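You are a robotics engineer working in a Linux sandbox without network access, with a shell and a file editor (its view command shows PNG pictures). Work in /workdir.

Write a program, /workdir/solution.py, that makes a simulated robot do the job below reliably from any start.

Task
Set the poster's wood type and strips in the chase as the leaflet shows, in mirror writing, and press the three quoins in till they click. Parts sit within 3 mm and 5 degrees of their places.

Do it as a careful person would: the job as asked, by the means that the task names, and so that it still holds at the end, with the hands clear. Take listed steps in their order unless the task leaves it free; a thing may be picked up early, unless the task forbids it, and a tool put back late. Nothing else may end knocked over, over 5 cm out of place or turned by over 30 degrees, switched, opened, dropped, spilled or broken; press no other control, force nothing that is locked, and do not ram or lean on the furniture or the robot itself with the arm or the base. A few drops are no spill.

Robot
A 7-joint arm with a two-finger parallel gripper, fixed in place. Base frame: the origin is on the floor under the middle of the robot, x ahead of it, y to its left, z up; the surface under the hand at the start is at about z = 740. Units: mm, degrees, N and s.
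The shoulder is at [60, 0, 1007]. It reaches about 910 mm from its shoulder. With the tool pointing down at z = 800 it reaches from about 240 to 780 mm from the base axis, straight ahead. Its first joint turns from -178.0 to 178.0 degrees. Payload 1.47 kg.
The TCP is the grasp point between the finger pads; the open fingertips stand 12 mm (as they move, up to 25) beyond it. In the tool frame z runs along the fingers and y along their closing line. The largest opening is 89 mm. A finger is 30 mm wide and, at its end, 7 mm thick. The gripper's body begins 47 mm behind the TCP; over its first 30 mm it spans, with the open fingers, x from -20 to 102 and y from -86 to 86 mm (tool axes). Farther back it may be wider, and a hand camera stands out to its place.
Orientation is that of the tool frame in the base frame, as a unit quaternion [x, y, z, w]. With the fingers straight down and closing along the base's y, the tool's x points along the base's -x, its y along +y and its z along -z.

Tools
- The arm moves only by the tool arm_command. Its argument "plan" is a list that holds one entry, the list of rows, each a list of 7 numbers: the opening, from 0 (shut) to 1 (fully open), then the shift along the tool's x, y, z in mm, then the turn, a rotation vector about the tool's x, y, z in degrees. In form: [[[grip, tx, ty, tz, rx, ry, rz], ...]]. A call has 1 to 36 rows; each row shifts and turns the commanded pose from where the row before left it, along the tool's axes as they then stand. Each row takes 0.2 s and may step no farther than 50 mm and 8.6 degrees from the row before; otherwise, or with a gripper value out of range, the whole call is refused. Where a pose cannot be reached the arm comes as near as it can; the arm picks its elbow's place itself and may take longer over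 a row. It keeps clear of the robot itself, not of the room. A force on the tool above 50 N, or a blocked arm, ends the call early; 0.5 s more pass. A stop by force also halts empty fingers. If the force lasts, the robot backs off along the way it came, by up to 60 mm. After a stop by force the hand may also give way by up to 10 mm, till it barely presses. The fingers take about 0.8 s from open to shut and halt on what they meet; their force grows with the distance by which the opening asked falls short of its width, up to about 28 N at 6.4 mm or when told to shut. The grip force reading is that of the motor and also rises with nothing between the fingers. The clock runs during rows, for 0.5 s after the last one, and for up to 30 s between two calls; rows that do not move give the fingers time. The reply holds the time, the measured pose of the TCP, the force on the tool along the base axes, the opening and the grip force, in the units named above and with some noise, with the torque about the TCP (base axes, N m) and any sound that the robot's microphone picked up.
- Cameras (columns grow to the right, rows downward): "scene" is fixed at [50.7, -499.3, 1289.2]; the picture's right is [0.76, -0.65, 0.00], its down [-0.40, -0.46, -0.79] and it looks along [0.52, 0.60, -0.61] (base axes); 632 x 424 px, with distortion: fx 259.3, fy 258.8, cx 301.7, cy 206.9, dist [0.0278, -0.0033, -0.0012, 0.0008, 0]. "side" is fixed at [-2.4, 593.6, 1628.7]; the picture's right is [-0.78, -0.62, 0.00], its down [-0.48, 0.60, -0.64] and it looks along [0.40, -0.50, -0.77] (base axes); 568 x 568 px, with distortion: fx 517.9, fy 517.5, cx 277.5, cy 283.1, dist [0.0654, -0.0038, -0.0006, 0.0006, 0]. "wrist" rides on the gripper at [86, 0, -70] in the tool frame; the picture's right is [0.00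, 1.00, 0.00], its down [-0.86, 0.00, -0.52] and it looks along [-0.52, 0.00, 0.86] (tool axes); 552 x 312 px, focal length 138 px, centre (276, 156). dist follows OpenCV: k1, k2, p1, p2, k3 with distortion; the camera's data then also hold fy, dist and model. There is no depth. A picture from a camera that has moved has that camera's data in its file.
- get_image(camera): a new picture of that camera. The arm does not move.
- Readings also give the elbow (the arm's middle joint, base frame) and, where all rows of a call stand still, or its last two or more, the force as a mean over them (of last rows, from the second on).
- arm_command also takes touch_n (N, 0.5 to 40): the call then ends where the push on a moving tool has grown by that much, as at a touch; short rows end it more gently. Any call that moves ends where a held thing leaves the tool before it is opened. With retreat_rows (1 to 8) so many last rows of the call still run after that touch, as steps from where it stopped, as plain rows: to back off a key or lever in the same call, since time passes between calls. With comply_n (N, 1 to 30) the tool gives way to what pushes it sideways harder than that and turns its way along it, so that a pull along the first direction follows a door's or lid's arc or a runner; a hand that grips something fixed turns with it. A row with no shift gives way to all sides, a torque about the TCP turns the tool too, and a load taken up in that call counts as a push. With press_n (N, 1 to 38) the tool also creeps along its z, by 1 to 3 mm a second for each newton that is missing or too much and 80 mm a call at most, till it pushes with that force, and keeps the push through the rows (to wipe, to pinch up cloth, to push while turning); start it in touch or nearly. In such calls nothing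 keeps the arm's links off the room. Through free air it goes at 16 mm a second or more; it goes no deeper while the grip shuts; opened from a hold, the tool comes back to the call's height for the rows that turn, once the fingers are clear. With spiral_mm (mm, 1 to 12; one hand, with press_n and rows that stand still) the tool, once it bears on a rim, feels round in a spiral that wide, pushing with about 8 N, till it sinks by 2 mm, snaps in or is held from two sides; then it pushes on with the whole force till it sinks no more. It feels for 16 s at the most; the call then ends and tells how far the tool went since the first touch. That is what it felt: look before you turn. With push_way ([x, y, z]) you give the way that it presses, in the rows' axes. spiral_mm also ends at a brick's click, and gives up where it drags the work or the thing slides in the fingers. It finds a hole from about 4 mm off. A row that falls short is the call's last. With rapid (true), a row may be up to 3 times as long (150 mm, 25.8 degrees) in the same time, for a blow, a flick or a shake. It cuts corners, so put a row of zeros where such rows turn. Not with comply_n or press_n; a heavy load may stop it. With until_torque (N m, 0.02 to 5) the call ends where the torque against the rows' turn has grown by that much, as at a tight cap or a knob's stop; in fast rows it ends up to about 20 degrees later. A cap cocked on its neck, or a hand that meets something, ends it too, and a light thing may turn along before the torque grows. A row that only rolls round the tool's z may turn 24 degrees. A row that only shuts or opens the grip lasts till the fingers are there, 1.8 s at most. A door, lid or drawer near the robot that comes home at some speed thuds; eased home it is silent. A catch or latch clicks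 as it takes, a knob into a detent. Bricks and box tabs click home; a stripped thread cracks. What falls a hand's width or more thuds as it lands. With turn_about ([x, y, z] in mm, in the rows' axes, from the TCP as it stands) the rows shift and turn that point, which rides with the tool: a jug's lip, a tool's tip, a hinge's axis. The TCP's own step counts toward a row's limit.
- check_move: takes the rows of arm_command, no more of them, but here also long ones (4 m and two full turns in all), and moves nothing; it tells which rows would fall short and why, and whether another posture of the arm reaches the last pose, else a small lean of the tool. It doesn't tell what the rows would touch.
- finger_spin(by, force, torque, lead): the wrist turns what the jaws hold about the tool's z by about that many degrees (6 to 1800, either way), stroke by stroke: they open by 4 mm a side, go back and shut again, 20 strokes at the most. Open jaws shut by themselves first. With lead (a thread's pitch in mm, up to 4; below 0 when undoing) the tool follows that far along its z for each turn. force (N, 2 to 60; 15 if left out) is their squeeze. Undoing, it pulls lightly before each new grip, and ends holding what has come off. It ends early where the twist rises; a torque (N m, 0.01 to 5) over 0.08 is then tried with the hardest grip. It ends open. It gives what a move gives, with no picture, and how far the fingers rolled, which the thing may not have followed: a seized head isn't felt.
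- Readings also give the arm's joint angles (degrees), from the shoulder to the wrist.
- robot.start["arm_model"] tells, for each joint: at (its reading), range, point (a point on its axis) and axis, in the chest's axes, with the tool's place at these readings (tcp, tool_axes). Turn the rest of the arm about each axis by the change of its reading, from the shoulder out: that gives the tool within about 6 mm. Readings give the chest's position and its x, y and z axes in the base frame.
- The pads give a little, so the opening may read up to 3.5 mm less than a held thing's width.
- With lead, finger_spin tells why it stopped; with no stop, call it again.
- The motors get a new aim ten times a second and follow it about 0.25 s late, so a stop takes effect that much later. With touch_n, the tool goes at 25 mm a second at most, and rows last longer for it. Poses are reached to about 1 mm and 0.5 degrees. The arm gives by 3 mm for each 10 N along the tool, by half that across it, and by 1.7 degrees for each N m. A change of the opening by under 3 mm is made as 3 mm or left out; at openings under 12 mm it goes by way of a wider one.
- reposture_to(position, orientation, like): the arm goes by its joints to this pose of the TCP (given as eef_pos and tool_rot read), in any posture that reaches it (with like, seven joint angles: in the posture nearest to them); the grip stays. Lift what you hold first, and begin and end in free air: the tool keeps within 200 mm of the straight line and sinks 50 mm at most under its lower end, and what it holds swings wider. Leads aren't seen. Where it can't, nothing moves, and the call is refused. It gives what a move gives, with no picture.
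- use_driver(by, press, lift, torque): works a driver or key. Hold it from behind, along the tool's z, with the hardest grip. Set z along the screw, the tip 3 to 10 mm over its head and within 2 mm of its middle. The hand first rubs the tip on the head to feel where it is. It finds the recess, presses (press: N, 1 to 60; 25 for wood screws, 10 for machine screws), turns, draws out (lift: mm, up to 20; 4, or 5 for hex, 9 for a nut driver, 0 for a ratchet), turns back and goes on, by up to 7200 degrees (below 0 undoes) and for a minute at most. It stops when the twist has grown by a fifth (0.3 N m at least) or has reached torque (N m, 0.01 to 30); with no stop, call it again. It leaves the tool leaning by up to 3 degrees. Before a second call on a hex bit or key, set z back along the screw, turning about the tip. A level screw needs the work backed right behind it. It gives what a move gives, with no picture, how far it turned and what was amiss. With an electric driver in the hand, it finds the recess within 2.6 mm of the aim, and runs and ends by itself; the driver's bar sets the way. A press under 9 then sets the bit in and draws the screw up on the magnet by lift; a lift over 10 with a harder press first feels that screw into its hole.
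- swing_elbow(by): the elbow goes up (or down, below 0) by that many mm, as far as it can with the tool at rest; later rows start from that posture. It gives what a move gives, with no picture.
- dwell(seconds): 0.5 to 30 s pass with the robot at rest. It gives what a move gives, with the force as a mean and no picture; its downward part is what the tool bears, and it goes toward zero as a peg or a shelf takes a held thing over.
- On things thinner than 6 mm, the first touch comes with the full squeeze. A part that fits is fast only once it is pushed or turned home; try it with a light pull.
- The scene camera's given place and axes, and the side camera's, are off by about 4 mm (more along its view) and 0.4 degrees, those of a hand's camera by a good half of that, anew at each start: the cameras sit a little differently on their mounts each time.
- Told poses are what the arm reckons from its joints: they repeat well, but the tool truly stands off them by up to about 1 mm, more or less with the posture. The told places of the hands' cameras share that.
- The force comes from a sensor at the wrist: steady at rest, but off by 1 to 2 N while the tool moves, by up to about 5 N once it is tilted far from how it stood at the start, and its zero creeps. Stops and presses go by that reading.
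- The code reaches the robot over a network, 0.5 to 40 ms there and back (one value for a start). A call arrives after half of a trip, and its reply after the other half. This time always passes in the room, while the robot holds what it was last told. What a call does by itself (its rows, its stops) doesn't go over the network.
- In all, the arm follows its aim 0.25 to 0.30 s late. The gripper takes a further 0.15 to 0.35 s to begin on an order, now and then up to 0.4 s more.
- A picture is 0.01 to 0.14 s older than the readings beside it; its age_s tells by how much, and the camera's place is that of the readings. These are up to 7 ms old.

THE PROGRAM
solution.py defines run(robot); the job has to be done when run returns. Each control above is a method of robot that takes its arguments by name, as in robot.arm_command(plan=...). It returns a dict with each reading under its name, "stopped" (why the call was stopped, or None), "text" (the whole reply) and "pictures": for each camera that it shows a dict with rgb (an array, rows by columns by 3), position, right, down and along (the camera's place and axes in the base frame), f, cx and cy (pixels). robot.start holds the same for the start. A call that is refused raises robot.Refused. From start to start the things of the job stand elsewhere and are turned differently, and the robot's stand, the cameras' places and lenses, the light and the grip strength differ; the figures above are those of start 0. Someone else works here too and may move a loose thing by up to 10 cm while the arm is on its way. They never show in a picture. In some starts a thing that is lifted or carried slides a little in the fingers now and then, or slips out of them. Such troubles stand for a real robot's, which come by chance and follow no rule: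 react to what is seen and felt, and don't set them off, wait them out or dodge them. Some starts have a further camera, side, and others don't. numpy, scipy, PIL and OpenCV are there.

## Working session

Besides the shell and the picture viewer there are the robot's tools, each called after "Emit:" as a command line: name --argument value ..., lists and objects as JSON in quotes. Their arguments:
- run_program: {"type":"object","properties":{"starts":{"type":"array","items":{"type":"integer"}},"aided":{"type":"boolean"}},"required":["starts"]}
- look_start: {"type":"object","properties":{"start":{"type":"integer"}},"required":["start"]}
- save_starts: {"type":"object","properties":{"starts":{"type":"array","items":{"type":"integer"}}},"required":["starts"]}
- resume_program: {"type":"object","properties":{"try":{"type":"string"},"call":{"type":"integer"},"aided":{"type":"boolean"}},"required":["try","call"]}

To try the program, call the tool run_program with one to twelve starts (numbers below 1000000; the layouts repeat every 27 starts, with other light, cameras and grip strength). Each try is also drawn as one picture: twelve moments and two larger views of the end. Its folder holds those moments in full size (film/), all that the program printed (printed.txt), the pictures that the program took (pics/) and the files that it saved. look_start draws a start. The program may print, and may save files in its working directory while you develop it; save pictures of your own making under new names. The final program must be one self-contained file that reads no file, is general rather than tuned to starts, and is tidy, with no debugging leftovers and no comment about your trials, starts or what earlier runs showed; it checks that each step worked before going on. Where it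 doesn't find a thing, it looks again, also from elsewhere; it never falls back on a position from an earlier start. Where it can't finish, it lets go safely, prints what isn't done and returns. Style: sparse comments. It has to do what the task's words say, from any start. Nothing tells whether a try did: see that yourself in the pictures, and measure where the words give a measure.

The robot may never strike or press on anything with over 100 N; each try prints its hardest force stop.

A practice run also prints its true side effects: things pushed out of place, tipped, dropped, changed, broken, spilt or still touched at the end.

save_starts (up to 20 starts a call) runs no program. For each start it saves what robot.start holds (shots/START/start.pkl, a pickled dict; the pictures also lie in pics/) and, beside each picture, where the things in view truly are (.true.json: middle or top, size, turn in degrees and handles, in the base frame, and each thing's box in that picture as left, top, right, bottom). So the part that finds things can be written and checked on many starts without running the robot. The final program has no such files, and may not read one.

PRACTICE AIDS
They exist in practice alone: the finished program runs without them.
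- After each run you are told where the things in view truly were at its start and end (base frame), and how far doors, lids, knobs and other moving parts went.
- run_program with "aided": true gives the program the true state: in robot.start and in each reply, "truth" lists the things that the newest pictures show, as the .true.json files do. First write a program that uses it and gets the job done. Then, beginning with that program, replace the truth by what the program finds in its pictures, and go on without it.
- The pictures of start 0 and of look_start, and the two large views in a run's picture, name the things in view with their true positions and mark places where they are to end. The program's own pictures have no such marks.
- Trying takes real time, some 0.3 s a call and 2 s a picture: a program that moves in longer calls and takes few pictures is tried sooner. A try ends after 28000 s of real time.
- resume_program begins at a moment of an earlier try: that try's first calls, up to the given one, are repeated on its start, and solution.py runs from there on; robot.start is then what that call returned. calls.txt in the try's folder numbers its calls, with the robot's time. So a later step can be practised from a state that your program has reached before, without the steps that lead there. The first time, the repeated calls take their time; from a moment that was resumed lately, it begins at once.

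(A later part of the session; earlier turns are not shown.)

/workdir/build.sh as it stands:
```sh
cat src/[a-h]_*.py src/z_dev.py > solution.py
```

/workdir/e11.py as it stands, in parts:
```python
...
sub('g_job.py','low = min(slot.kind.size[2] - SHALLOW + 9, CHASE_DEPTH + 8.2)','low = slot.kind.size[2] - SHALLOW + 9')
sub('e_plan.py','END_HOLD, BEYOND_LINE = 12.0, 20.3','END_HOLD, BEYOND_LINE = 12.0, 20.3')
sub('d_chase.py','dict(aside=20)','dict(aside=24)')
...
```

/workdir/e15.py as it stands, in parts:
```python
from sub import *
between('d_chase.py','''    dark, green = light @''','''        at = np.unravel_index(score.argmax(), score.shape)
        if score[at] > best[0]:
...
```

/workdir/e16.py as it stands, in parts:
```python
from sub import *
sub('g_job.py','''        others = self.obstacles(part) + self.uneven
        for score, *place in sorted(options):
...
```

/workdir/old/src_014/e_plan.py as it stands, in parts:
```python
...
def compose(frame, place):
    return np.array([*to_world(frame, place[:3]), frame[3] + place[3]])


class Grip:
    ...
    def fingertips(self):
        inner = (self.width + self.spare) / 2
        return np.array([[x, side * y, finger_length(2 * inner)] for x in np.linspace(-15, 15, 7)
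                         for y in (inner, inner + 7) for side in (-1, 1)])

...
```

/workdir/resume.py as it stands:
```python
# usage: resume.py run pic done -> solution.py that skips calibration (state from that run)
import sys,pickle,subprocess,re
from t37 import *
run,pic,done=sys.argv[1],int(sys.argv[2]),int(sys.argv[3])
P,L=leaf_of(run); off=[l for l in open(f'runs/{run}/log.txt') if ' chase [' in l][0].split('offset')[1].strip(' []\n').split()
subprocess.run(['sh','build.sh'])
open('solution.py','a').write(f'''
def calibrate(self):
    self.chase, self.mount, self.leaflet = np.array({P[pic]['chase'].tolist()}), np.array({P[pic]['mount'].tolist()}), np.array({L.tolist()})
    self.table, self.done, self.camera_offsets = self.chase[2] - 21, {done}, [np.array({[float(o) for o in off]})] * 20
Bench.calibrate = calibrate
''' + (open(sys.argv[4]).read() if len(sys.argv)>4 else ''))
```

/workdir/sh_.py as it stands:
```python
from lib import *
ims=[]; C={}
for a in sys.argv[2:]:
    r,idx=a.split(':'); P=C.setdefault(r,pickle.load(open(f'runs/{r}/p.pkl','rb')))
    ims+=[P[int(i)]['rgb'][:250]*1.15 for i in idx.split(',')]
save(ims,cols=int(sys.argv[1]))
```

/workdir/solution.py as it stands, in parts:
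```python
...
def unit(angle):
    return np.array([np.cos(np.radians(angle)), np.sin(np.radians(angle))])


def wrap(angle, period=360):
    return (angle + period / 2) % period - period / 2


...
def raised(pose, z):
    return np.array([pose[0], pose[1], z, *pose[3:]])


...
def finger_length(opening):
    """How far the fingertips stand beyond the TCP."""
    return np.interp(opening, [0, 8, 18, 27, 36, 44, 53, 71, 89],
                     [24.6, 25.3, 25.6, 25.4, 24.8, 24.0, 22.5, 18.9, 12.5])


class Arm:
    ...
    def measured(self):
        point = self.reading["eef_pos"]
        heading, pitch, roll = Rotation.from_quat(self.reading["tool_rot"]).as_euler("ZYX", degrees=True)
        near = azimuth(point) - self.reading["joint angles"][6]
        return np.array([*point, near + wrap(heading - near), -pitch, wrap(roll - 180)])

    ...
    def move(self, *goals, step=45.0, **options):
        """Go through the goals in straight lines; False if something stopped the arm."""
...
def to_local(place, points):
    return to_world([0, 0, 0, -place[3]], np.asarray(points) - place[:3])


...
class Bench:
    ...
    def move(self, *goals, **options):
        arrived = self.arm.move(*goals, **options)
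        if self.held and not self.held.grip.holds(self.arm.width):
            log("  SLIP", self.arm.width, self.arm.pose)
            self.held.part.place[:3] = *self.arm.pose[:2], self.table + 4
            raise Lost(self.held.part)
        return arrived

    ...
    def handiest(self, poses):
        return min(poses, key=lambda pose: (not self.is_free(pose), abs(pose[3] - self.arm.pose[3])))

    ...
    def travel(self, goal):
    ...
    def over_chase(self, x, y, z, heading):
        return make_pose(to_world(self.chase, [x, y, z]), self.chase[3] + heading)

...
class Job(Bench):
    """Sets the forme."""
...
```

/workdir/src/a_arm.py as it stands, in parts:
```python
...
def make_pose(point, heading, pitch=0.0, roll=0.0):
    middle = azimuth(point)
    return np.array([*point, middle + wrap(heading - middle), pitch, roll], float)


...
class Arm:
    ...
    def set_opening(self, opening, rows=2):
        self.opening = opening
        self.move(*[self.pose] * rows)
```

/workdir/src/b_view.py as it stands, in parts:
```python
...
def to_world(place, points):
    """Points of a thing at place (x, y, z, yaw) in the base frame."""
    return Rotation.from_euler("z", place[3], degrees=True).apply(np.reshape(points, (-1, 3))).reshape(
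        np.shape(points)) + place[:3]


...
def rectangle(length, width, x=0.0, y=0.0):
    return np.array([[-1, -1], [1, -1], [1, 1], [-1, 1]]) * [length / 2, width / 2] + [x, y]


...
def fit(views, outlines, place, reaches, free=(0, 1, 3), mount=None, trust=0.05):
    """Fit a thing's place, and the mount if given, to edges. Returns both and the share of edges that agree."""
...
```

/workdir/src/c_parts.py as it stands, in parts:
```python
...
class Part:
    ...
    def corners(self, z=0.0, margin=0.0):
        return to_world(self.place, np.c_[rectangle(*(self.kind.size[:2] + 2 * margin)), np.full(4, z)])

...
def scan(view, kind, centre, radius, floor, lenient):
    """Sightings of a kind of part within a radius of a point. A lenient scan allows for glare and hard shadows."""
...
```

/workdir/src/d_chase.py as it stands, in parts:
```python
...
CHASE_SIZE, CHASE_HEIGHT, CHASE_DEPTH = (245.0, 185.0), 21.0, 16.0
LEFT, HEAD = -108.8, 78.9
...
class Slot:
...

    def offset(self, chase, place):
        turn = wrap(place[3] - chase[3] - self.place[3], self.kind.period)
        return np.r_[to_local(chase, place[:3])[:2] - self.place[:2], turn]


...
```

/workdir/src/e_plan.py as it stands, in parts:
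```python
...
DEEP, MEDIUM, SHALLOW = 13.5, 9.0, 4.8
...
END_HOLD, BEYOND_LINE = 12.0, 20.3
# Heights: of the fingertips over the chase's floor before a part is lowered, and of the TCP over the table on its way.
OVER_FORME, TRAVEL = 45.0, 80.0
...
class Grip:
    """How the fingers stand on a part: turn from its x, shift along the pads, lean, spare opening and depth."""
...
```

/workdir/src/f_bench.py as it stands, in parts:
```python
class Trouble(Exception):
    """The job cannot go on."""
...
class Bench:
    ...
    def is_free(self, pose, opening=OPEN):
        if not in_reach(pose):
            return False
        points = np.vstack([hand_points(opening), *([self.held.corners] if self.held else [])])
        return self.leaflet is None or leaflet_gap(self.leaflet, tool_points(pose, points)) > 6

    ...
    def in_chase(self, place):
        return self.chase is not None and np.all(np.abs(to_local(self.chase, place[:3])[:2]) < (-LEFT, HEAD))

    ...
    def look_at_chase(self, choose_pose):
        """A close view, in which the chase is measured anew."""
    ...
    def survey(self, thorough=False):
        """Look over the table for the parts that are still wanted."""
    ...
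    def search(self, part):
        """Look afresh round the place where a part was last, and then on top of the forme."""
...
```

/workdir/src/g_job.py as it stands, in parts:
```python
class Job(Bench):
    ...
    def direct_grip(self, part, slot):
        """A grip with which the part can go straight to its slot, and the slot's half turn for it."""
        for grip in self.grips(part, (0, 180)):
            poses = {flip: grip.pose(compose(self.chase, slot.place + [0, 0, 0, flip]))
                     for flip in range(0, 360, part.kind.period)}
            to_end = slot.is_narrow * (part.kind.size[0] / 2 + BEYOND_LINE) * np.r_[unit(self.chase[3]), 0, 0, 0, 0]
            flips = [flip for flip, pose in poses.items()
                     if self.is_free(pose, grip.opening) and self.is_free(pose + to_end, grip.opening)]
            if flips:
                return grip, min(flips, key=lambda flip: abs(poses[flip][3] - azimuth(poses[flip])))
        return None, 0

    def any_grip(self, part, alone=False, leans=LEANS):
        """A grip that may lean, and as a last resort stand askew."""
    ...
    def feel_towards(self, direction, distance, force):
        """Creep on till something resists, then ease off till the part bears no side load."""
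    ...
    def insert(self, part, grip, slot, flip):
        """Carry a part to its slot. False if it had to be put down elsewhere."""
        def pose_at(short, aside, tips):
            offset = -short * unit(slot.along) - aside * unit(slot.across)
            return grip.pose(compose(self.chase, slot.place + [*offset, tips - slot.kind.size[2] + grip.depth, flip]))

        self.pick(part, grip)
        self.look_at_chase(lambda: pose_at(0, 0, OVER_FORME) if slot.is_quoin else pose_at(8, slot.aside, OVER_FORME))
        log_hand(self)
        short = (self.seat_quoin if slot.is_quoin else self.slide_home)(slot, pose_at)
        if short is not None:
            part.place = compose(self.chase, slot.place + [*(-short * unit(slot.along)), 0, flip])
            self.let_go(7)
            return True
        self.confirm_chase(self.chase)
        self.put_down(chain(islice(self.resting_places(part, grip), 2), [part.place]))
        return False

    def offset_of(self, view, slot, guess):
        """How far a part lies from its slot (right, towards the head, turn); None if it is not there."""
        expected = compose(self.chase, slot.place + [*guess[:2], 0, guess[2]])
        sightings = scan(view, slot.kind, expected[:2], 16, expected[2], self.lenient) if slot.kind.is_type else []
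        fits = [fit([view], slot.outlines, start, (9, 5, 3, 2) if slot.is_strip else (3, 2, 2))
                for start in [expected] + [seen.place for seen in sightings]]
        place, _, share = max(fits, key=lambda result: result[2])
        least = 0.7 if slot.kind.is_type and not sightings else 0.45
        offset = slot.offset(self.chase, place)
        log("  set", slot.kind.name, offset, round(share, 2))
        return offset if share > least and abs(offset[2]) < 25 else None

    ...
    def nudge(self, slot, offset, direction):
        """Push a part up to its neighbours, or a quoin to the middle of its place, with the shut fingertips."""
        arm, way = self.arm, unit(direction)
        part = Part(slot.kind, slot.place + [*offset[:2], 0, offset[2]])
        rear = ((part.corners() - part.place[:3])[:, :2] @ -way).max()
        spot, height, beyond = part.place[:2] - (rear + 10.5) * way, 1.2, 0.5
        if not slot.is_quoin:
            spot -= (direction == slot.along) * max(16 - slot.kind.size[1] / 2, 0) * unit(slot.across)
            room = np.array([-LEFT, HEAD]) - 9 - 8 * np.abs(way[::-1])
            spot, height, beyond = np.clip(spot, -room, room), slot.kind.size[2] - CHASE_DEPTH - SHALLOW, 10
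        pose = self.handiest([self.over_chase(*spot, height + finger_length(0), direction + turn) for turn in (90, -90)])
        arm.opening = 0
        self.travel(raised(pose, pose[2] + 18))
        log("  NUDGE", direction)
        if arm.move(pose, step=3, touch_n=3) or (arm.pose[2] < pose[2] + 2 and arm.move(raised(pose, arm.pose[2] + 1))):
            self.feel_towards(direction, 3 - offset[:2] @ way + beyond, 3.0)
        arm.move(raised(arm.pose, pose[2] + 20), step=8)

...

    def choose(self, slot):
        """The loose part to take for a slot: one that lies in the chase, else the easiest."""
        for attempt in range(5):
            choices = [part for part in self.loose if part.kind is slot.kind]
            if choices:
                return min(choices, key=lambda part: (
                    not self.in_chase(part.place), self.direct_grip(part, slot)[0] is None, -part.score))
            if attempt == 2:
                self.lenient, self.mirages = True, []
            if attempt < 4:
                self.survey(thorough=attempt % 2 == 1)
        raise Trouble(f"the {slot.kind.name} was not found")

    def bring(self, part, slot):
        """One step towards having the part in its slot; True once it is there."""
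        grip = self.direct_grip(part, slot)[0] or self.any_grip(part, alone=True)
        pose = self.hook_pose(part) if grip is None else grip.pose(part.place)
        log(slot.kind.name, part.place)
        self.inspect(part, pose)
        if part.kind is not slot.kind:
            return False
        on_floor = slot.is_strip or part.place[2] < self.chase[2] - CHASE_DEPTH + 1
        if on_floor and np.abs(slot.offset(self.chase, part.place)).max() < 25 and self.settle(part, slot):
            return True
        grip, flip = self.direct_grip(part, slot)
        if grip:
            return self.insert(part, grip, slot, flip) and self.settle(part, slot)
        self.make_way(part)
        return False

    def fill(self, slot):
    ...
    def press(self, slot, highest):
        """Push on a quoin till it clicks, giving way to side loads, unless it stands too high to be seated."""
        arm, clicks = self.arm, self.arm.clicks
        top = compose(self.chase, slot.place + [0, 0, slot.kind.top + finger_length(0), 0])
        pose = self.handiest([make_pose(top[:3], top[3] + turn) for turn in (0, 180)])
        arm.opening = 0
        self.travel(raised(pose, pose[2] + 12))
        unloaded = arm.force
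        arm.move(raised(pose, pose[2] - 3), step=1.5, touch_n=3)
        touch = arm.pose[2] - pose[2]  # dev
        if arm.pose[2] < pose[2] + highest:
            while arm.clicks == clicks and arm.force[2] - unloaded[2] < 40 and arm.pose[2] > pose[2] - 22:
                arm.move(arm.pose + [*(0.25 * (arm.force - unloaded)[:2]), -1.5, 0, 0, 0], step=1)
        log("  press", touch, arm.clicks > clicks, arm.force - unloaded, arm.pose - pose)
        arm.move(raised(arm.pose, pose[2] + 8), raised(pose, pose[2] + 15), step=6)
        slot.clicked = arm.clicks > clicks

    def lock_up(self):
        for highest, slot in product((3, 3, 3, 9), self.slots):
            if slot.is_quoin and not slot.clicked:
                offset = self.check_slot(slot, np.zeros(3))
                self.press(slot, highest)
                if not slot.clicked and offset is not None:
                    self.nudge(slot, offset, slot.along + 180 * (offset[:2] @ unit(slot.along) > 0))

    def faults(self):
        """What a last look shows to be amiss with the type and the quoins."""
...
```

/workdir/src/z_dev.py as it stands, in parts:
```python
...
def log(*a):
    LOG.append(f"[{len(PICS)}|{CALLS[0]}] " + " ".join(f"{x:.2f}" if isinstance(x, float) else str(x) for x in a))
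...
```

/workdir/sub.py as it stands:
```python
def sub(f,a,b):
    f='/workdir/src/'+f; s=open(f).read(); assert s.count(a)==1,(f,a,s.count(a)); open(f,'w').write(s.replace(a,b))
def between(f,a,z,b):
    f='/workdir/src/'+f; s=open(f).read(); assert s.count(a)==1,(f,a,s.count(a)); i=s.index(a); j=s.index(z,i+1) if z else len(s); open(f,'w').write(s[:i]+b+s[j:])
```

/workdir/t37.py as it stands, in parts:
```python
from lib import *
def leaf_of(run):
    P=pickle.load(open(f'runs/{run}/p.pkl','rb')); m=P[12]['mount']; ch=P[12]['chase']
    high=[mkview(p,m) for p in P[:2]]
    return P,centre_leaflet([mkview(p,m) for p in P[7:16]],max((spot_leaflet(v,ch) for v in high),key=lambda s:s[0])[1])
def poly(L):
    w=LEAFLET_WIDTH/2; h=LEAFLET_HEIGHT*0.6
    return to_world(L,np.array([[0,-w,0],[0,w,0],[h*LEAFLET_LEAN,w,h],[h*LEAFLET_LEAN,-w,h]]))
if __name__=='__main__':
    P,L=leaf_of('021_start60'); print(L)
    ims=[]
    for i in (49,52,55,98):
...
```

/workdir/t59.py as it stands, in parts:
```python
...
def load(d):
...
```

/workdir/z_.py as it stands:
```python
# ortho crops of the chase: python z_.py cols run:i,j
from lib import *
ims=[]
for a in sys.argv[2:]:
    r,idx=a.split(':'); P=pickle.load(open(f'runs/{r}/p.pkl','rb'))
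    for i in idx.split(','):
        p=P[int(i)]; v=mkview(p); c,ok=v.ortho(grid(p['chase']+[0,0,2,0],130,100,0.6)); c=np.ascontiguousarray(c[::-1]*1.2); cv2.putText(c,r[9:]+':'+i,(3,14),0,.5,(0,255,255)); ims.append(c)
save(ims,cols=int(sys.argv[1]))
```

```bash
cd /workdir && cat > x_roll.py <<'E'
def tilt(self, tag):
    T = self.robot.get_image(camera="wrist").get("truth") or []
    ch = [t for t in T if "chase" in t["name"]][0]; c = np.array([*ch["centre"][:2], 745, ch["yaw"]], float); c[3] += wrap(self.chase[3] - c[3])
    s = self.slots[self.done]
    t = min((t for t in T if "furn" in t["name"]), key=lambda t: np.linalg.norm(to_local(c, t["centre"])[:2] - s.place[:2]))
    print(tag, to_local(c, t["centre"]) - [*s.place[:2], 0], "yaw", round(wrap(t["yaw"] - c[3] - s.place[3], 180), 1), "tilt", t["tilt"], "chase", ch["centre"][:2])
def show(self, tag):
    arm = self.arm; m = arm.measured(); s = self.slots[self.done]
    print("  ", tag, to_local(self.chase, m[:3]) - [*s.place[:2], finger_length(arm.width) - 16], "F", to_local([0, 0, 0, self.chase[3]], arm.force), arm.width, (arm.reading["stopped"] or "")[:20])
def work(self):
    self.calibrate(); arm, slot = self.arm, self.slots[self.done]
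    tilt(self, "begin")
    way = unit(slot.across); out = np.r_[-unit(self.chase[3] + slot.across), 0, 0, 0, 0]
    spot = slot.place[:2] - 1.5 * way
    pose = self.handiest([self.over_chase(*spot, finger_length(0), slot.across + turn) for turn in (90, -90)])
    arm.opening = 0
    self.travel(raised(pose, pose[2] + 18))
    arm.move(raised(pose, pose[2] + 1), step=1.2, touch_n=2.5); show(self, "touch")
    arm.move(raised(arm.pose, arm.pose[2] - 1)); show(self, "press"); tilt(self, "pressed")
    for i in range(8):
        arm.move(arm.pose + 3 * out, step=3); show(self, i); tilt(self, "   ")
    arm.move(raised(arm.pose, pose[2] + 30), step=8); tilt(self, "end")
    return ["stop"]
Job.work = work
Job.undone = lambda self: []
E
python resume.py 039_start2033 106 16 x_roll.py && tail -3 solution.py
```

```text
    return ["stop"]
Job.work = work
Job.undone = lambda self: []
```

Emit:
resume_program --try "039_start2033" --call 597 --aided true

```text
start 2033: the program ran to its end; ended at 976 s after 23 calls; force stops 0; side effects: none; picture: runs/040_start2033/film.png
truly, at the start (base frame, mm): poster chase middle [479.0, 89.0, 750.0], turned -92.0 degrees; poster letter o block middle [582.0, 264.0, 756.0], turned 176.0 degrees; poster letter p block middle [582.0, 463.0, 756.0], turned -137.0 degrees; poster letter e block middle [390.0, 321.0, 756.0], turned -87.0 degrees; poster letter n block middle [320.0, 438.0, 756.0], turned -166.0 degrees; hare cut block middle [492.0, 440.0, 756.0], turned -93.0 degrees; poster letter s block middle [418.0, 440.0, 756.0], turned -88.0 degrees; poster letter t block middle [388.0, 373.0, 756.0], turned 44.0 degrees; poster letter u block middle [492.0, 365.0, 756.0], turned -93.0 degrees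; poster letter d block middle [513.0, 305.0, 756.0], turned 145.0 degrees; poster letter i block middle [317.0, 277.0, 756.0], turned -96.0 degrees; poster letter o block middle [719.0, 367.0, 752.0], turned 86.0 degrees; long furniture strip middle [602.0, -242.0, 752.0], turned -89.0 degrees; long furniture strip middle [428.0, -242.0, 752.0], turned -89.0 degrees; dark furniture strip middle [554.0, -242.0, 752.0], turned -91.0 degrees; dark furniture strip middle [380.0, -242.0, 752.0], turned -91.0 degrees
truly, at the end (base frame, mm): poster chase middle [479.0, 89.0, 750.0], turned -92.0 degrees; poster letter o block middle [517.0, 34.0, 757.0], turned -92.0 degrees; poster letter p block middle [519.0, 64.0, 757.0], turned -92.0 degrees; poster letter e block middle [520.0, 90.0, 757.0], turned -92.0 degrees; poster letter n block middle [521.0, 118.0, 757.0], turned -92.0 degrees; hare cut block middle [523.0, 156.0, 757.0], turned -92.0 degrees; poster letter s block middle [467.0, 34.0, 757.0], turned -92.0 degrees; poster letter t block middle [468.0, 62.0, 757.0], turned -92.0 degrees; poster letter u block middle [470.0, 90.0, 757.0], turned -92.0 degrees; poster letter d block middle [471.0, 120.0, 757.0], turned -92.0 degrees; poster letter i block middle [472.0, 142.0, 757.0], turned -92.0 degrees; poster letter o block middle [473.0, 165.0, 757.0], turned 88.0 degrees; long furniture strip middle [429.0, 102.0, 753.0], turned 88.0 degrees; long furniture strip middle [550.0, 97.0, 753.0], turned 88.0 degrees; dark furniture strip middle [492.0, 189.0, 753.0], turned -2.0 degrees; dark furniture strip middle [485.0, -11.0, 759.0], turned -2.0 degrees
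begin [  2.9   0.6  11. ] yaw 0.8 tilt 25 chase [479.0, 89.0]
   touch [  1.1   0.4  20.6] F [ 0.  -0.3  0.7] 0.0 stopped in row 15: t
   press [  1.1   0.8  20.5] F [-0.1 -0.3  2.3] 0.0 
pressed [  2.9   0.6  11. ] yaw 0.8 tilt 24 chase [479.0, 89.0]
   0 [  4.3   0.7  21.4] F [-1.1  1.1  2.8] 0.0 
    [  3.9   0.6  12. ] yaw 0.8 tilt 13 chase [479.0, 89.0]
   1 [  7.5   0.9  21.9] F [-0.6 -1.5  5.8] 0.0 
    [  4.9   0.7  14. ] yaw 0.8 tilt 1 chase [479.0, 89.0]
   2 [  9.3   0.5  21.9] F [-1.8  0.2  4.2] 0.0 
    [ 6.9 -0.3 14. ] yaw 0.8 tilt 0 chase [479.0, 89.0]
   3 [ 12.5   0.7  21.9] F [-1.5  0.1  4.1] 0.0 
    [ 9.9 -0.1 14. ] yaw 0.8 tilt 0 chase [479.0, 89.0]
   4 [ 15.4   0.7  21.9] F [-1.5  0.4  4.1] 0.0 
    [ 12.9   0.   14. ] yaw 0.8 tilt 0 chase [479.0, 89.0]
   5 [ 18.3   0.5  21.8] F [-1.3  0.2  4. ] 0.0 
    [ 15.9   0.2  14. ] yaw 0.8 tilt 0 chase [479.0, 89.0]
   6 [ 22.    0.7  21.9] F [-1.6  0.   4. ] 0.0 
    [ 19.9   0.4  14. ] yaw 0.8 tilt 0 chase [479.0, 89.0]
   7 [ 23.9   0.8  21.8] F [-2.4 -0.6  4.4] 0.0 
    [ 20.9   0.4  14. ] yaw 0.8 tilt 0 chase [479.0, 89.0]
end [ 20.9   0.4  14. ] yaw 0.8 tilt 0 chase [479.0, 89.0]
stop
14 u v yaw tilt z min [-1.2 -2.2  0.8  0.   0. ] max [ 0.3  0.3  0.8  0.   0. ]
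done 16 clicks 0 cpu 1 {}
```

```bash
cd /workdir
python - <<'E'
s=open('/workdir/x_roll.py').read()
s=s[:s.index('def work')]+'''def work(self):
    self.calibrate(); arm, slot = self.arm, self.slots[self.done]
    tilt(self, "begin"); show(self, "begin")
    arm.set_opening(22, 1); tilt(self, "open"); show(self, "open")
    arm.move(arm.pose); tilt(self, "low")
    arm.set_opening(0, 1); tilt(self, "shut"); show(self, "shut")
    return ["stop"]
Job.work = work
Job.undone = lambda self: []
'''
open('/workdir/x_p2.py','w').write(s)
E
python resume.py 039_start2025 87 15 x_p2.py; sed -n 500,511p runs/039_start2025/calls.txt; python z_.py 3 039_start2025:87,88,90
```

```text
500 793.3 s arm_command
501 794.4 s arm_command
502 795.6 s arm_command
503 799.3 s arm_command
504 799.3 s get_image
505 800.1 s arm_command
506 802.7 s arm_command
507 804.2 s arm_command
508 804.9 s arm_command
509 806.3 s arm_command
510 807.7 s arm_command
511 808.9 s arm_command
```

Emit:
resume_program --try "039_start2025" --call 506 --aided true

```text
start 2025: the program ran to its end; ended at 806 s after 7 calls; force stops 0; side effects: forme head is still touched; picture: runs/041_start2025/film.png
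truly, at the start (base frame, mm): poster chase middle [433.0, 14.0, 750.0], turned 161.0 degrees; poster letter o block middle [569.0, 279.0, 756.0], turned 48.0 degrees; poster letter p block middle [408.0, 326.0, 756.0], turned -90.0 degrees; poster letter e block middle [403.0, 252.0, 756.0], turned 85.0 degrees; poster letter n block middle [346.0, 429.0, 756.0], turned -35.0 degrees; hare cut block middle [487.0, 396.0, 756.0], turned -96.0 degrees; poster letter s block middle [414.0, 417.0, 756.0], turned 158.0 degrees; poster letter t block middle [338.0, 347.0, 756.0], turned 96.0 degrees; poster letter u block middle [482.0, 321.0, 756.0], turned -97.0 degrees; poster letter d block middle [477.0, 247.0, 756.0], turned -90.0 degrees; poster letter i block middle [329.0, 231.0, 756.0], turned 178.0 degrees; poster letter o block middle [668.0, 294.0, 752.0], turned -7.0 degrees; long furniture strip middle [686.0, -318.0, 748.0], turned 90.0 degrees; long furniture strip middle [419.0, -299.0, 752.0], turned -96.0 degrees; dark furniture strip middle [544.0, -315.0, 752.0], turned -98.0 degrees; dark furniture strip middle [371.0, -293.0, 752.0], turned -98.0 degrees
truly, at the end (base frame, mm): poster chase middle [434.0, 14.0, 750.0], turned 161.0 degrees; poster letter o block middle [369.0, -7.0, 757.0], turned -19.0 degrees; poster letter p block middle [398.0, -17.0, 757.0], turned 161.0 degrees; poster letter e block middle [423.0, -25.0, 757.0], turned 161.0 degrees; poster letter n block middle [449.0, -34.0, 757.0], turned 161.0 degrees; hare cut block middle [485.0, -47.0, 757.0], turned 161.0 degrees; poster letter s block middle [382.0, 42.0, 757.0], turned 161.0 degrees; poster letter t block middle [410.0, 32.0, 757.0], turned 161.0 degrees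; poster letter u block middle [437.0, 23.0, 757.0], turned 161.0 degrees; poster letter d block middle [465.0, 13.0, 757.0], turned 161.0 degrees; poster letter i block middle [486.0, 6.0, 757.0], turned 161.0 degrees; poster letter o block middle [508.0, -1.0, 757.0], turned -19.0 degrees; long furniture strip middle [458.0, 76.0, 759.0], turned 161.0 degrees; long furniture strip middle [420.0, -56.0, 753.0], turned -19.0 degrees; dark furniture strip middle [544.0, -315.0, 752.0], turned -98.0 degrees; dark furniture strip middle [525.0, -27.0, 753.0], turned 71.0 degrees
begin [  8.  -17.8  23. ] yaw -0.2 tilt 0 chase [434.0, 14.0]
   begin [  7.3 -17.6  16.8] F [ 0.3  0.3 -0.6] 16.8 
open [  8.  -17.8  14. ] yaw 0.8 tilt 0 chase [434.0, 14.0]
   open [  7.4 -17.5  16.8] F [ 0.2  0.1  0.1] 22.1 
low [  8.  -17.8  14. ] yaw 0.8 tilt 0 chase [434.0, 14.0]
shut [  8.  -17.8  14. ] yaw -0.2 tilt 0 chase [434.0, 14.0]
   shut [  7.5 -17.6  16.6] F [ 0.2  0.3 -0.1] 17.3 
stop
13 u v yaw tilt z min [-0.1 -0.9 -0.2  0.   0. ] max [ 3.   0.4 -0.2  0.   0. ]
done 15 clicks 0 cpu 1 {}
```

```bash
cd /workdir && cat > e18.py <<'E'
from sub import *
between('g_job.py','    def offset_of(self','    def choose(self','''    def offset_of(self, view, slot, guess, rest=0.0):
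        """How far a part lies from its slot (right, towards the head, turn); None if it is not there."""
        expected = compose(self.chase, slot.place + [*guess[:2], rest, guess[2]])
        sightings = scan(view, slot.kind, expected[:2], 16, expected[2], self.lenient) if slot.kind.is_type else []
        fits = [fit([view], slot.outlines, start, (9, 5, 3, 2) if slot.is_strip else (3, 2, 2))
                for start in [expected] + [seen.place for seen in sightings]]
        place, _, share = max(fits, key=lambda result: result[2])
        least = 0.7 if slot.kind.is_type and not sightings else 0.45
        offset = slot.offset(self.chase, place)
        log("  set", slot.kind.name, offset, round(share, 2))
        return offset if share > least and abs(offset[2]) < 25 else None

    def check_slot(self, slot, guess, rest=0.0):
        """The offset of the part in a slot, from a second view if the first does not show it."""
        for heights, shift in (((80, 95), 0), ((110, 125), 25)):
            spot = slot.place[:2] - shift * unit(slot.across)
            view = self.look_at_chase(lambda: self.handiest(
                [self.over_chase(*spot, height, slot.place[3] + turn) for height in heights for turn in (0, 180)]))
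            offset = self.offset_of(view, slot, guess, rest)
            if offset is not None:
                return offset
            log("  UNSEEN")
        return None

    def hover(self, spot, height, heading):
        """Bring the shut fingertips over a spot of the chase. Returns the pose with them this high above its floor."""
        z = height - CHASE_DEPTH + finger_length(0)
        pose = self.handiest([self.over_chase(*spot, z, heading + turn) for turn in (0, 180)])
        self.arm.opening = 0
        self.travel(raised(pose, pose[2] + 18))
        return pose

    def nudge(self, slot, offset, direction):
        """Push a part up to its neighbours, or a quoin to the middle of its place, with the shut fingertips."""
        arm, way = self.arm, unit(direction)
        part = Part(slot.kind, slot.place + [*offset[:2], 0, offset[2]])
        rear = ((part.corners() - part.place[:3])[:, :2] @ -way).max()
        spot, height, beyond = part.place[:2] - (rear + 10.5) * way, CHASE_DEPTH + 1.2, 0.5
        if not slot.is_quoin:
            spot -= (direction == slot.along) * max(16 - slot.kind.size[1] / 2, 0) * unit(slot.across)
            room = np.array([-LEFT, HEAD]) - 9 - 8 * np.abs(way[::-1])
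            spot, height, beyond = np.clip(spot, -room, room), slot.kind.size[2] - SHALLOW, 10
        pose = self.hover(spot, height, direction + 90)
        log("  NUDGE", direction)
        if arm.move(pose, step=3, touch_n=3) or (arm.pose[2] < pose[2] + 2 and arm.move(raised(pose, arm.pose[2] + 1))):
            self.feel_towards(direction, 3 - offset[:2] @ way + beyond, 3.0)
        arm.move(raised(arm.pose, pose[2] + 20), step=8)

    def draw_out(self, slot, offset):
        """Feel whether a strip has caught on the lugs; if so, slide it to the wall, where it lies flat on them."""
        arm, aside = self.arm, max(-offset[:2] @ unit(slot.across) - 3.5, 1.5)
        pose = self.hover(slot.place[:2] - aside * unit(slot.across), slot.kind.size[2] + 2, slot.place[3])
        caught = not arm.move(raised(pose, pose[2] + 8), pose, step=1.2, touch_n=2.5)
        log("  CAUGHT", offset, arm.pose[2] - pose[2] + 18) if caught else None
        if caught:
            pressing = raised(arm.pose, arm.pose[2] - 1)
            arm.move(pressing, pressing - (BESIDE_WALL + 5 - aside) * np.r_[unit(self.chase[3] + slot.across), 0, 0, 0, 0], step=3)
        arm.move(raised(arm.pose, pose[2] + 20), step=8)
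        return caught

    def lift_off_lugs(self, part, slot):
        """Take a strip that lies on the lugs beside the wall, and set it again."""
        offset = self.check_slot(slot, np.r_[-BESIDE_WALL * unit(slot.across), 0], slot.rest)
        if offset is not None and offset[:2] @ unit(slot.across) < -12:
            part.place = slot.at(self.chase, offset, slot.rest)
            grips = [Grip(part.kind, turn) for turn in (0, 180)]
            self.insert(part, max(grips, key=lambda grip: self.is_free(grip.pose(part.place), grip.opening)), slot, 0)

    def settle(self, part, slot):
        """Check a part in its slot, and push it up to its neighbours if it stands off."""
        offset = slot.offset(self.chase, part.place)
        for nudges_left in range(5, -1, -1):
            offset = self.check_slot(slot, offset)
            if offset is None:
                return False
            if slot.is_narrow and offset[1] > 4:
                raise Trouble(f"the {slot.kind.name} does not stand upright against the line")
            if slot.is_strip and offset[:2] @ unit(slot.across) > 6:
                return False
            part.place = slot.at(self.chase, offset)
            if slot.is_quoin:
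                return np.abs(offset).max() < 4
            if slot.rest and self.draw_out(slot, offset):
                self.lift_off_lugs(part, slot)
                offset = np.zeros(3)
                continue
            # The parts that follow close small gaps, except along the side strips.
            gaps = {90: -offset[1], 180: offset[0]}
            gaps[slot.across] += abs(np.radians(offset[2])) * slot.kind.size[0] / 2 - 3.2
            gaps[slot.along] -= 2.3 if slot.along == 90 else 4.0
            direction = max(gaps, key=gaps.get)
            if gaps[direction] < (0 if nudges_left else 2):
                return abs(offset[2]) < 12
            if nudges_left:
                self.nudge(slot, offset, direction)
                offset *= [1, 0.2, 0.3] if direction == 90 else [0.2, 1, 0.3]
        return False

''')
sub('g_job.py','''        part = Part(slot.kind, slot.place + [*offset[:2], 0, offset[2]])
''','''        part = Part(slot.kind, slot.at(np.zeros(4), offset))
''')
sub('g_job.py','''        expected = compose(self.chase, slot.place + [*guess[:2], rest, guess[2]])
''','''        expected = slot.at(self.chase, guess, rest)
''')
sub('g_job.py','''            part.place = compose(self.chase, slot.place + [*(-short * unit(slot.along)), 0, flip])
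''','''            part.place = slot.at(self.chase, [*(-short * unit(slot.along)), flip])
''')
sub('g_job.py','''            return grip.pose(compose(self.chase, slot.place + [*offset, tips - slot.kind.size[2] + grip.depth, flip]))
''','''            return grip.pose(slot.at(self.chase, [*offset, flip], tips - slot.kind.size[2] + grip.depth))
''')
sub('g_job.py','''            poses = {flip: grip.pose(compose(self.chase, slot.place + [0, 0, 0, flip]))
                     for flip in range(0, 360, part.kind.period)}
''','''            poses = {flip: grip.pose(slot.at(self.chase, [0, 0, flip])) for flip in range(0, 360, part.kind.period)}
''')
sub('g_job.py','''        top = compose(self.chase, slot.place + [0, 0, slot.kind.top + finger_length(0), 0])
        pose = self.handiest([make_pose(top[:3], top[3] + turn) for turn in (0, 180)])
        arm.opening = 0
        self.travel(raised(pose, pose[2] + 12))
        unloaded = arm.force
''','''        pose = self.hover(slot.place[:2], slot.kind.top, slot.place[3])
        unloaded = arm.force
''')
sub('g_job.py','''        grip = self.direct_grip(part, slot)[0] or self.any_grip(part, alone=True)
''','''        if slot.rest and slot.is_near(self.chase, part.place) and self.settle(part, slot):
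            return True
        grip = self.direct_grip(part, slot)[0] or self.any_grip(part, alone=True)
''')
sub('g_job.py','''if on_floor and np.abs(slot.offset(self.chase, part.place)).max() < 25 and self.settle(part, slot):''','''if on_floor and slot.is_near(self.chase, part.place) and self.settle(part, slot):''')
sub('d_chase.py','''    def offset(self, chase, place):
''','''    def at(self, chase, offset, z=0.0):
        return compose(chase, self.place + [*offset[:2], z, offset[2]])

    def is_near(self, chase, place):
        return np.abs(self.offset(chase, place)).max() < 25

    def offset(self, chase, place):
''')
sub('e_plan.py','''# Heights: of the''','''# How far an outer strip lies from its slot when it rests on the lugs, against the wall.
BESIDE_WALL = 21.0
# Heights: of the''')
E
python e18.py && cat > x_go.py <<'E'
def work(self):
    self.calibrate(); self.survey()
    frame = to_world(self.chase, np.c_[rectangle(*CHASE_SIZE), np.zeros(4)])
    self.area = Delaunay([part.place[:2] for part in self.loose] + list(frame[:, :2]))
    slot = self.slots[self.done]
    self.loose = [p for p in self.loose if not self.in_chase(p.place)]
    self.search(Part(slot.kind, compose(self.chase, slot.place)))
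    if not any(self.in_chase(p.place) for p in self.loose): self.loose.append(Part(slot.kind, compose(self.chase, slot.place))); print("not found")
    for slot in self.slots[self.done:]:
        self.fill(slot)
        self.done += 1
    self.lock_up()
    return self.faults()
Job.work = work
E
python resume.py 039_start2033 106 16 x_go.py
```

```text
(no output)
```

Emit:
resume_program --try "039_start2033" --call 597 --aided true

```text
start 2033: the program ran to its end; ended at 1203 s after 186 calls; force stops 0; side effects: none; picture: runs/042_start2033/film.png
truly, at the start (base frame, mm): poster chase middle [479.0, 89.0, 750.0], turned -92.0 degrees; poster letter o block middle [582.0, 264.0, 756.0], turned 176.0 degrees; poster letter p block middle [582.0, 463.0, 756.0], turned -137.0 degrees; poster letter e block middle [390.0, 321.0, 756.0], turned -87.0 degrees; poster letter n block middle [320.0, 438.0, 756.0], turned -166.0 degrees; hare cut block middle [492.0, 440.0, 756.0], turned -93.0 degrees; poster letter s block middle [418.0, 440.0, 756.0], turned -88.0 degrees; poster letter t block middle [388.0, 373.0, 756.0], turned 44.0 degrees; poster letter u block middle [492.0, 365.0, 756.0], turned -93.0 degrees; poster letter d block middle [513.0, 305.0, 756.0], turned 145.0 degrees; poster letter i block middle [317.0, 277.0, 756.0], turned -96.0 degrees; poster letter o block middle [719.0, 367.0, 752.0], turned 86.0 degrees; long furniture strip middle [602.0, -242.0, 752.0], turned -89.0 degrees; long furniture strip middle [428.0, -242.0, 752.0], turned -89.0 degrees; dark furniture strip middle [554.0, -242.0, 752.0], turned -91.0 degrees; dark furniture strip middle [380.0, -242.0, 752.0], turned -91.0 degrees
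truly, at the end (base frame, mm): poster chase middle [479.0, 89.0, 750.0], turned -92.0 degrees; poster letter o block middle [517.0, 34.0, 757.0], turned -92.0 degrees; poster letter p block middle [519.0, 64.0, 757.0], turned -92.0 degrees; poster letter e block middle [520.0, 90.0, 757.0], turned -92.0 degrees; poster letter n block middle [521.0, 118.0, 757.0], turned -92.0 degrees; hare cut block middle [523.0, 156.0, 757.0], turned -92.0 degrees; poster letter s block middle [467.0, 34.0, 757.0], turned -92.0 degrees; poster letter t block middle [469.0, 62.0, 757.0], turned -92.0 degrees; poster letter u block middle [470.0, 90.0, 757.0], turned -92.0 degrees; poster letter d block middle [471.0, 120.0, 757.0], turned -92.0 degrees; poster letter i block middle [472.0, 142.0, 757.0], turned -92.0 degrees; poster letter o block middle [473.0, 165.0, 757.0], turned 88.0 degrees; long furniture strip middle [430.0, 102.0, 753.0], turned 88.0 degrees; long furniture strip middle [550.0, 97.0, 753.0], turned 88.0 degrees; dark furniture strip middle [493.0, 189.0, 753.0], turned -2.0 degrees; dark furniture strip middle [485.0, 9.0, 753.0], turned -3.0 degrees
The forme is set and the three quoins have clicked.
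15 u v yaw tilt z min [-1.  -0.9 -0.4  0.   0. ] max [ 0.9  0.3  0.6  0.   0. ]
done 20 clicks 3 cpu 14 {'SEARCH': 1, 'CAUGHT': 1, 'POSTURE': 1, 'SURVEY': 2}
```

```bash
cd /workdir && head -24 runs/042_start2033/log.txt | cut -c1-170; python resume.py 039_start2025 87 15 x_go.py
```

```text
[9|18] survey 9 missing ['short quoin'] dark strip:0.71
[10|20]   SEARCH 1 [(array([ 485.4,    7.7,  743.8,  178.7]), np.float64(0.78))]
[11|22]   set dark strip [ 4.7 -3.9  0.1] 0.94
[11|24]   CAUGHT [ 4.7 -3.9  0.1] 20.55
[12|28]   set dark strip [20.6 -1.4  0.7] 1.00
[12|31]   grip 0 0.00 (0, 0) 10.00 4.80 w 16.60 [ 0.  -0.2  0.7 -0.2 -0.1 -0.1]
[13|34]   hand [ 2.   0.9] -0.80 0.73 16.60
[13|36]   stage 0.50 16.60
[13|43]   feel [-1.6 -0.5  0.3  1.1] 2
[13|47]   feel [-0.9 -1.3  0.3  1.1] 2
[14|51]   set dark strip [ 1.9 -1.1 -0.5] 1.00
[14|54] short quoin [ 329.7 -235.5  743.8   90. ]
[16|58]   seen short quoin [ 329.  -236.3  743.8   90. ] 0.95 1.00 [-0.7 -0.8  0.   0. ]
[16|58]   seen long quoin [ 329.  -243.4  743.8   89.9] 0.82 0.81 [-0.7 -7.9  0.  -0.1]
[16|61]   grip 180 0.00 (0, 0) 10 13.50 w 19.60 [-0.2  0.   0.2 -0.  -0.1 -0.1]
[17|64]   hand [ 0.2  0. ] 3.00 0.42 19.60
[17|66]   quoin 0 17.20 [ 0.   0.1 -0.6]
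[18|70]   set short quoin [ 0.6 -0.3 -0.4] 1.00
[21|78]   POSTURE [112.3, -4.0, -68.0, 125.0, -4.5, 56.5, 3.6] [51.2, -1.4, -7.8, 124.9, -0.3, 56.3, 0.4] [-0.3  0.9  0.5 -0.1  0.1 -0. ]
[27|90] SURVEY 9 missing ['short quoin']
[40|116] SURVEY 13 missing []
[40|116] short quoin [315.7 -52.9 743.8  57.3]
[42|120]   seen short quoin [313.4 -51.3 739.8  60.3] 0.91 1.00 [-2.3  1.6 -4.   3. ]
[42|120]   seen long quoin [316.8 -45.3 739.8  60.3] 0.80 0.81 [ 1.1  7.6 -4.   3. ]
```

Emit:
resume_program --try "039_start2025" --call 511 --aided true

```text
start 2025: the program ran to its end; ended at 1048 s after 156 calls; force stops 0; side effects: none; picture: runs/043_start2025/film.png
truly, at the start (base frame, mm): poster chase middle [433.0, 14.0, 750.0], turned 161.0 degrees; poster letter o block middle [569.0, 279.0, 756.0], turned 48.0 degrees; poster letter p block middle [408.0, 326.0, 756.0], turned -90.0 degrees; poster letter e block middle [403.0, 252.0, 756.0], turned 85.0 degrees; poster letter n block middle [346.0, 429.0, 756.0], turned -35.0 degrees; hare cut block middle [487.0, 396.0, 756.0], turned -96.0 degrees; poster letter s block middle [414.0, 417.0, 756.0], turned 158.0 degrees; poster letter t block middle [338.0, 347.0, 756.0], turned 96.0 degrees; poster letter u block middle [482.0, 321.0, 756.0], turned -97.0 degrees; poster letter d block middle [477.0, 247.0, 756.0], turned -90.0 degrees; poster letter i block middle [329.0, 231.0, 756.0], turned 178.0 degrees; poster letter o block middle [668.0, 294.0, 752.0], turned -7.0 degrees; long furniture strip middle [686.0, -318.0, 748.0], turned 90.0 degrees; long furniture strip middle [419.0, -299.0, 752.0], turned -96.0 degrees; dark furniture strip middle [544.0, -315.0, 752.0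], turned -98.0 degrees; dark furniture strip middle [371.0, -293.0, 752.0], turned -98.0 degrees
truly, at the end (base frame, mm): poster chase middle [434.0, 14.0, 750.0], turned 161.0 degrees; poster letter o block middle [369.0, -7.0, 757.0], turned -19.0 degrees; poster letter p block middle [398.0, -17.0, 757.0], turned 161.0 degrees; poster letter e block middle [423.0, -25.0, 757.0], turned 161.0 degrees; poster letter n block middle [449.0, -34.0, 757.0], turned 161.0 degrees; hare cut block middle [485.0, -47.0, 757.0], turned 161.0 degrees; poster letter s block middle [383.0, 41.0, 757.0], turned 161.0 degrees; poster letter t block middle [410.0, 32.0, 757.0], turned 161.0 degrees; poster letter u block middle [437.0, 23.0, 757.0], turned 161.0 degrees; poster letter d block middle [465.0, 13.0, 757.0], turned 161.0 degrees; poster letter i block middle [486.0, 6.0, 757.0], turned 161.0 degrees; poster letter o block middle [508.0, -1.0, 757.0], turned -19.0 degrees; long furniture strip middle [460.0, 58.0, 753.0], turned 161.0 degrees; long furniture strip middle [421.0, -56.0, 753.0], turned -19.0 degrees; dark furniture strip middle [355.0, 31.0, 753.0], turned 71.0 degrees; dark furniture strip middle [525.0, -27.0, 753.0], turned 71.0 degrees
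The forme is set and the three quoins have clicked.
15 u v yaw tilt z min [-0.2 -1.4 -0.1  0.   0. ] max [ 1.8  0.3 -0.1 90.   0. ]
done 20 clicks 3 cpu 15 {'POSTURE': 2, 'SEARCH': 1, 'NUDGE': 1}
```

```bash
cd /workdir && head -16 runs/043_start2025/log.txt | cut -c1-170; grep "truth.*strip" runs/043_start2025/log.txt; python - <<'E'
import pickle
for run,idx in (('039_start2025',(87,88,90)),('043_start2025',(0,9,10,11,12,13))):
    P=pickle.load(open(f'runs/{run}/p.pkl','rb'))
    for i in idx:
        print(run,i,[(t['centre'],t['tilt'],t['yaw'],t['foot_top_z']) for t in P[i]['truth'] or [] if 'long furn' in t['name']])
print(P[10]['truth'][-1])
E
python sh_.py 2 043_start2025:10,11,12,13
```

```text
[6|14]   POSTURE [42.3, -46.6, -80.7, 121.4, -48.1, 75.1, 36.2] [-49.8, -1.5, -4.5, 125.2, -0.5, 56.1, 0.6] [ 0.1  0.2 -0.1 -0.1  0.2 -0.2]
[9|20] survey 9 missing ['long strip']
[10|22]   SEARCH 1 [(array([ 454.3,   59.8,  743.4,  160. ]), np.float64(0.89))]
[11|24]   set long strip [ 7.9 -0.7 -0.1] 1.00
[11|28]   NUDGE 180
[11|33]   feel [ 0.7 -2.2 -0.3  0.9] 2
[11|36]   POSTURE [-28.9, -2.0, 44.9, 124.9, 1.7, 56.4, -1.2] [-8.2, -1.6, 24.4, 124.9, 0.7, 56.4, -0.4] [ 0.1  0.1  0.5 -0.1  0.1 -0. ]
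[12|38]   set long strip [ 1.8 -0.9 -0.1] 1.00
[12|41] dark strip [ 543.2 -313.   743.4   81.5]
[14|45]   seen dark strip [ 543.9 -314.9  743.4   82. ] 0.94 1.00 [ 0.7 -1.9  0.   0.6]
[14|48]   grip 180 0.00 (0, 0) 10 13.50 w 16.80 [ 0.2 -0.3  0.8 -0.1  0.2  0.1]
[15|51]   hand [ 4.2 -0.1] 0.50 0.68 16.80
[15|53]   stage 0.00 16.80
[15|59]   feel [ 1.3 -0.3  0.1  1.1] 1
[15|63]   feel [-1.2 -0.8 -0.1  0.7] 2
[16|67]   set dark strip [ 1.8 -0.  -0.2] 1.00
[32|156] truth dark strip [ 0.9 -1.  -0.1  0.   0. ]
[32|156] truth long strip [ 0.5  0.  -0.1  0.   0. ]
[32|156] truth long strip [ 0.4 -1.4 -0.1 90.   0. ]
[32|156] truth dark strip [ 1.6 -0.9 -0.1  0.   0. ]
039_start2025 87 [([458.0, 76.0, 796.0], 0, 161.0, [788.0, 804.0]), ([420.0, -56.0, 753.0], 0, -19.0, [745.0, 761.0])]
039_start2025 88 [([453.0, 62.0, 756.0], 23, 161.0, [745.0, 766.0]), ([420.0, -56.0, 753.0], 0, -19.0, [745.0, 761.0])]
039_start2025 90 [([453.0, 62.0, 756.0], 23, 161.0, [745.0, 766.0]), ([420.0, -56.0, 753.0], 0, -19.0, [745.0, 761.0])]
043_start2025 0 [([454.0, 59.0, 753.0], 90, 161.0, [745.0, 762.0]), ([420.0, -56.0, 753.0], 0, -19.0, [745.0, 761.0])]
043_start2025 9 [([454.0, 59.0, 753.0], 90, 161.0, [745.0, 762.0]), ([420.0, -56.0, 753.0], 0, -19.0, [745.0, 761.0])]
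043_start2025 10 [([454.0, 59.0, 753.0], 90, 161.0, [745.0, 762.0]), ([420.0, -56.0, 753.0], 0, -19.0, [745.0, 761.0])]
043_start2025 11 [([459.0, 58.0, 753.0], 90, 161.0, [745.0, 762.0]), ([420.0, -56.0, 753.0], 0, -19.0, [745.0, 761.0])]
043_start2025 12 [([459.0, 58.0, 753.0], 90, 161.0, [745.0, 762.0]), ([420.0, -56.0, 753.0], 0, -19.0, [745.0, 761.0])]
043_start2025 13 [([459.0, 58.0, 753.0], 90, 161.0, [745.0, 762.0]), ([420.0, -56.0, 753.0], 0, -19.0, [745.0, 761.0])]
{'name': 'dark furniture strip', 'centre': [525.0, -27.0, 753.0], 'size': [137.0, 17.0, 16.0], 'yaw': 71.0, 'tilt': 0, 'foot_top_z': [745.0, 761.0]}
```

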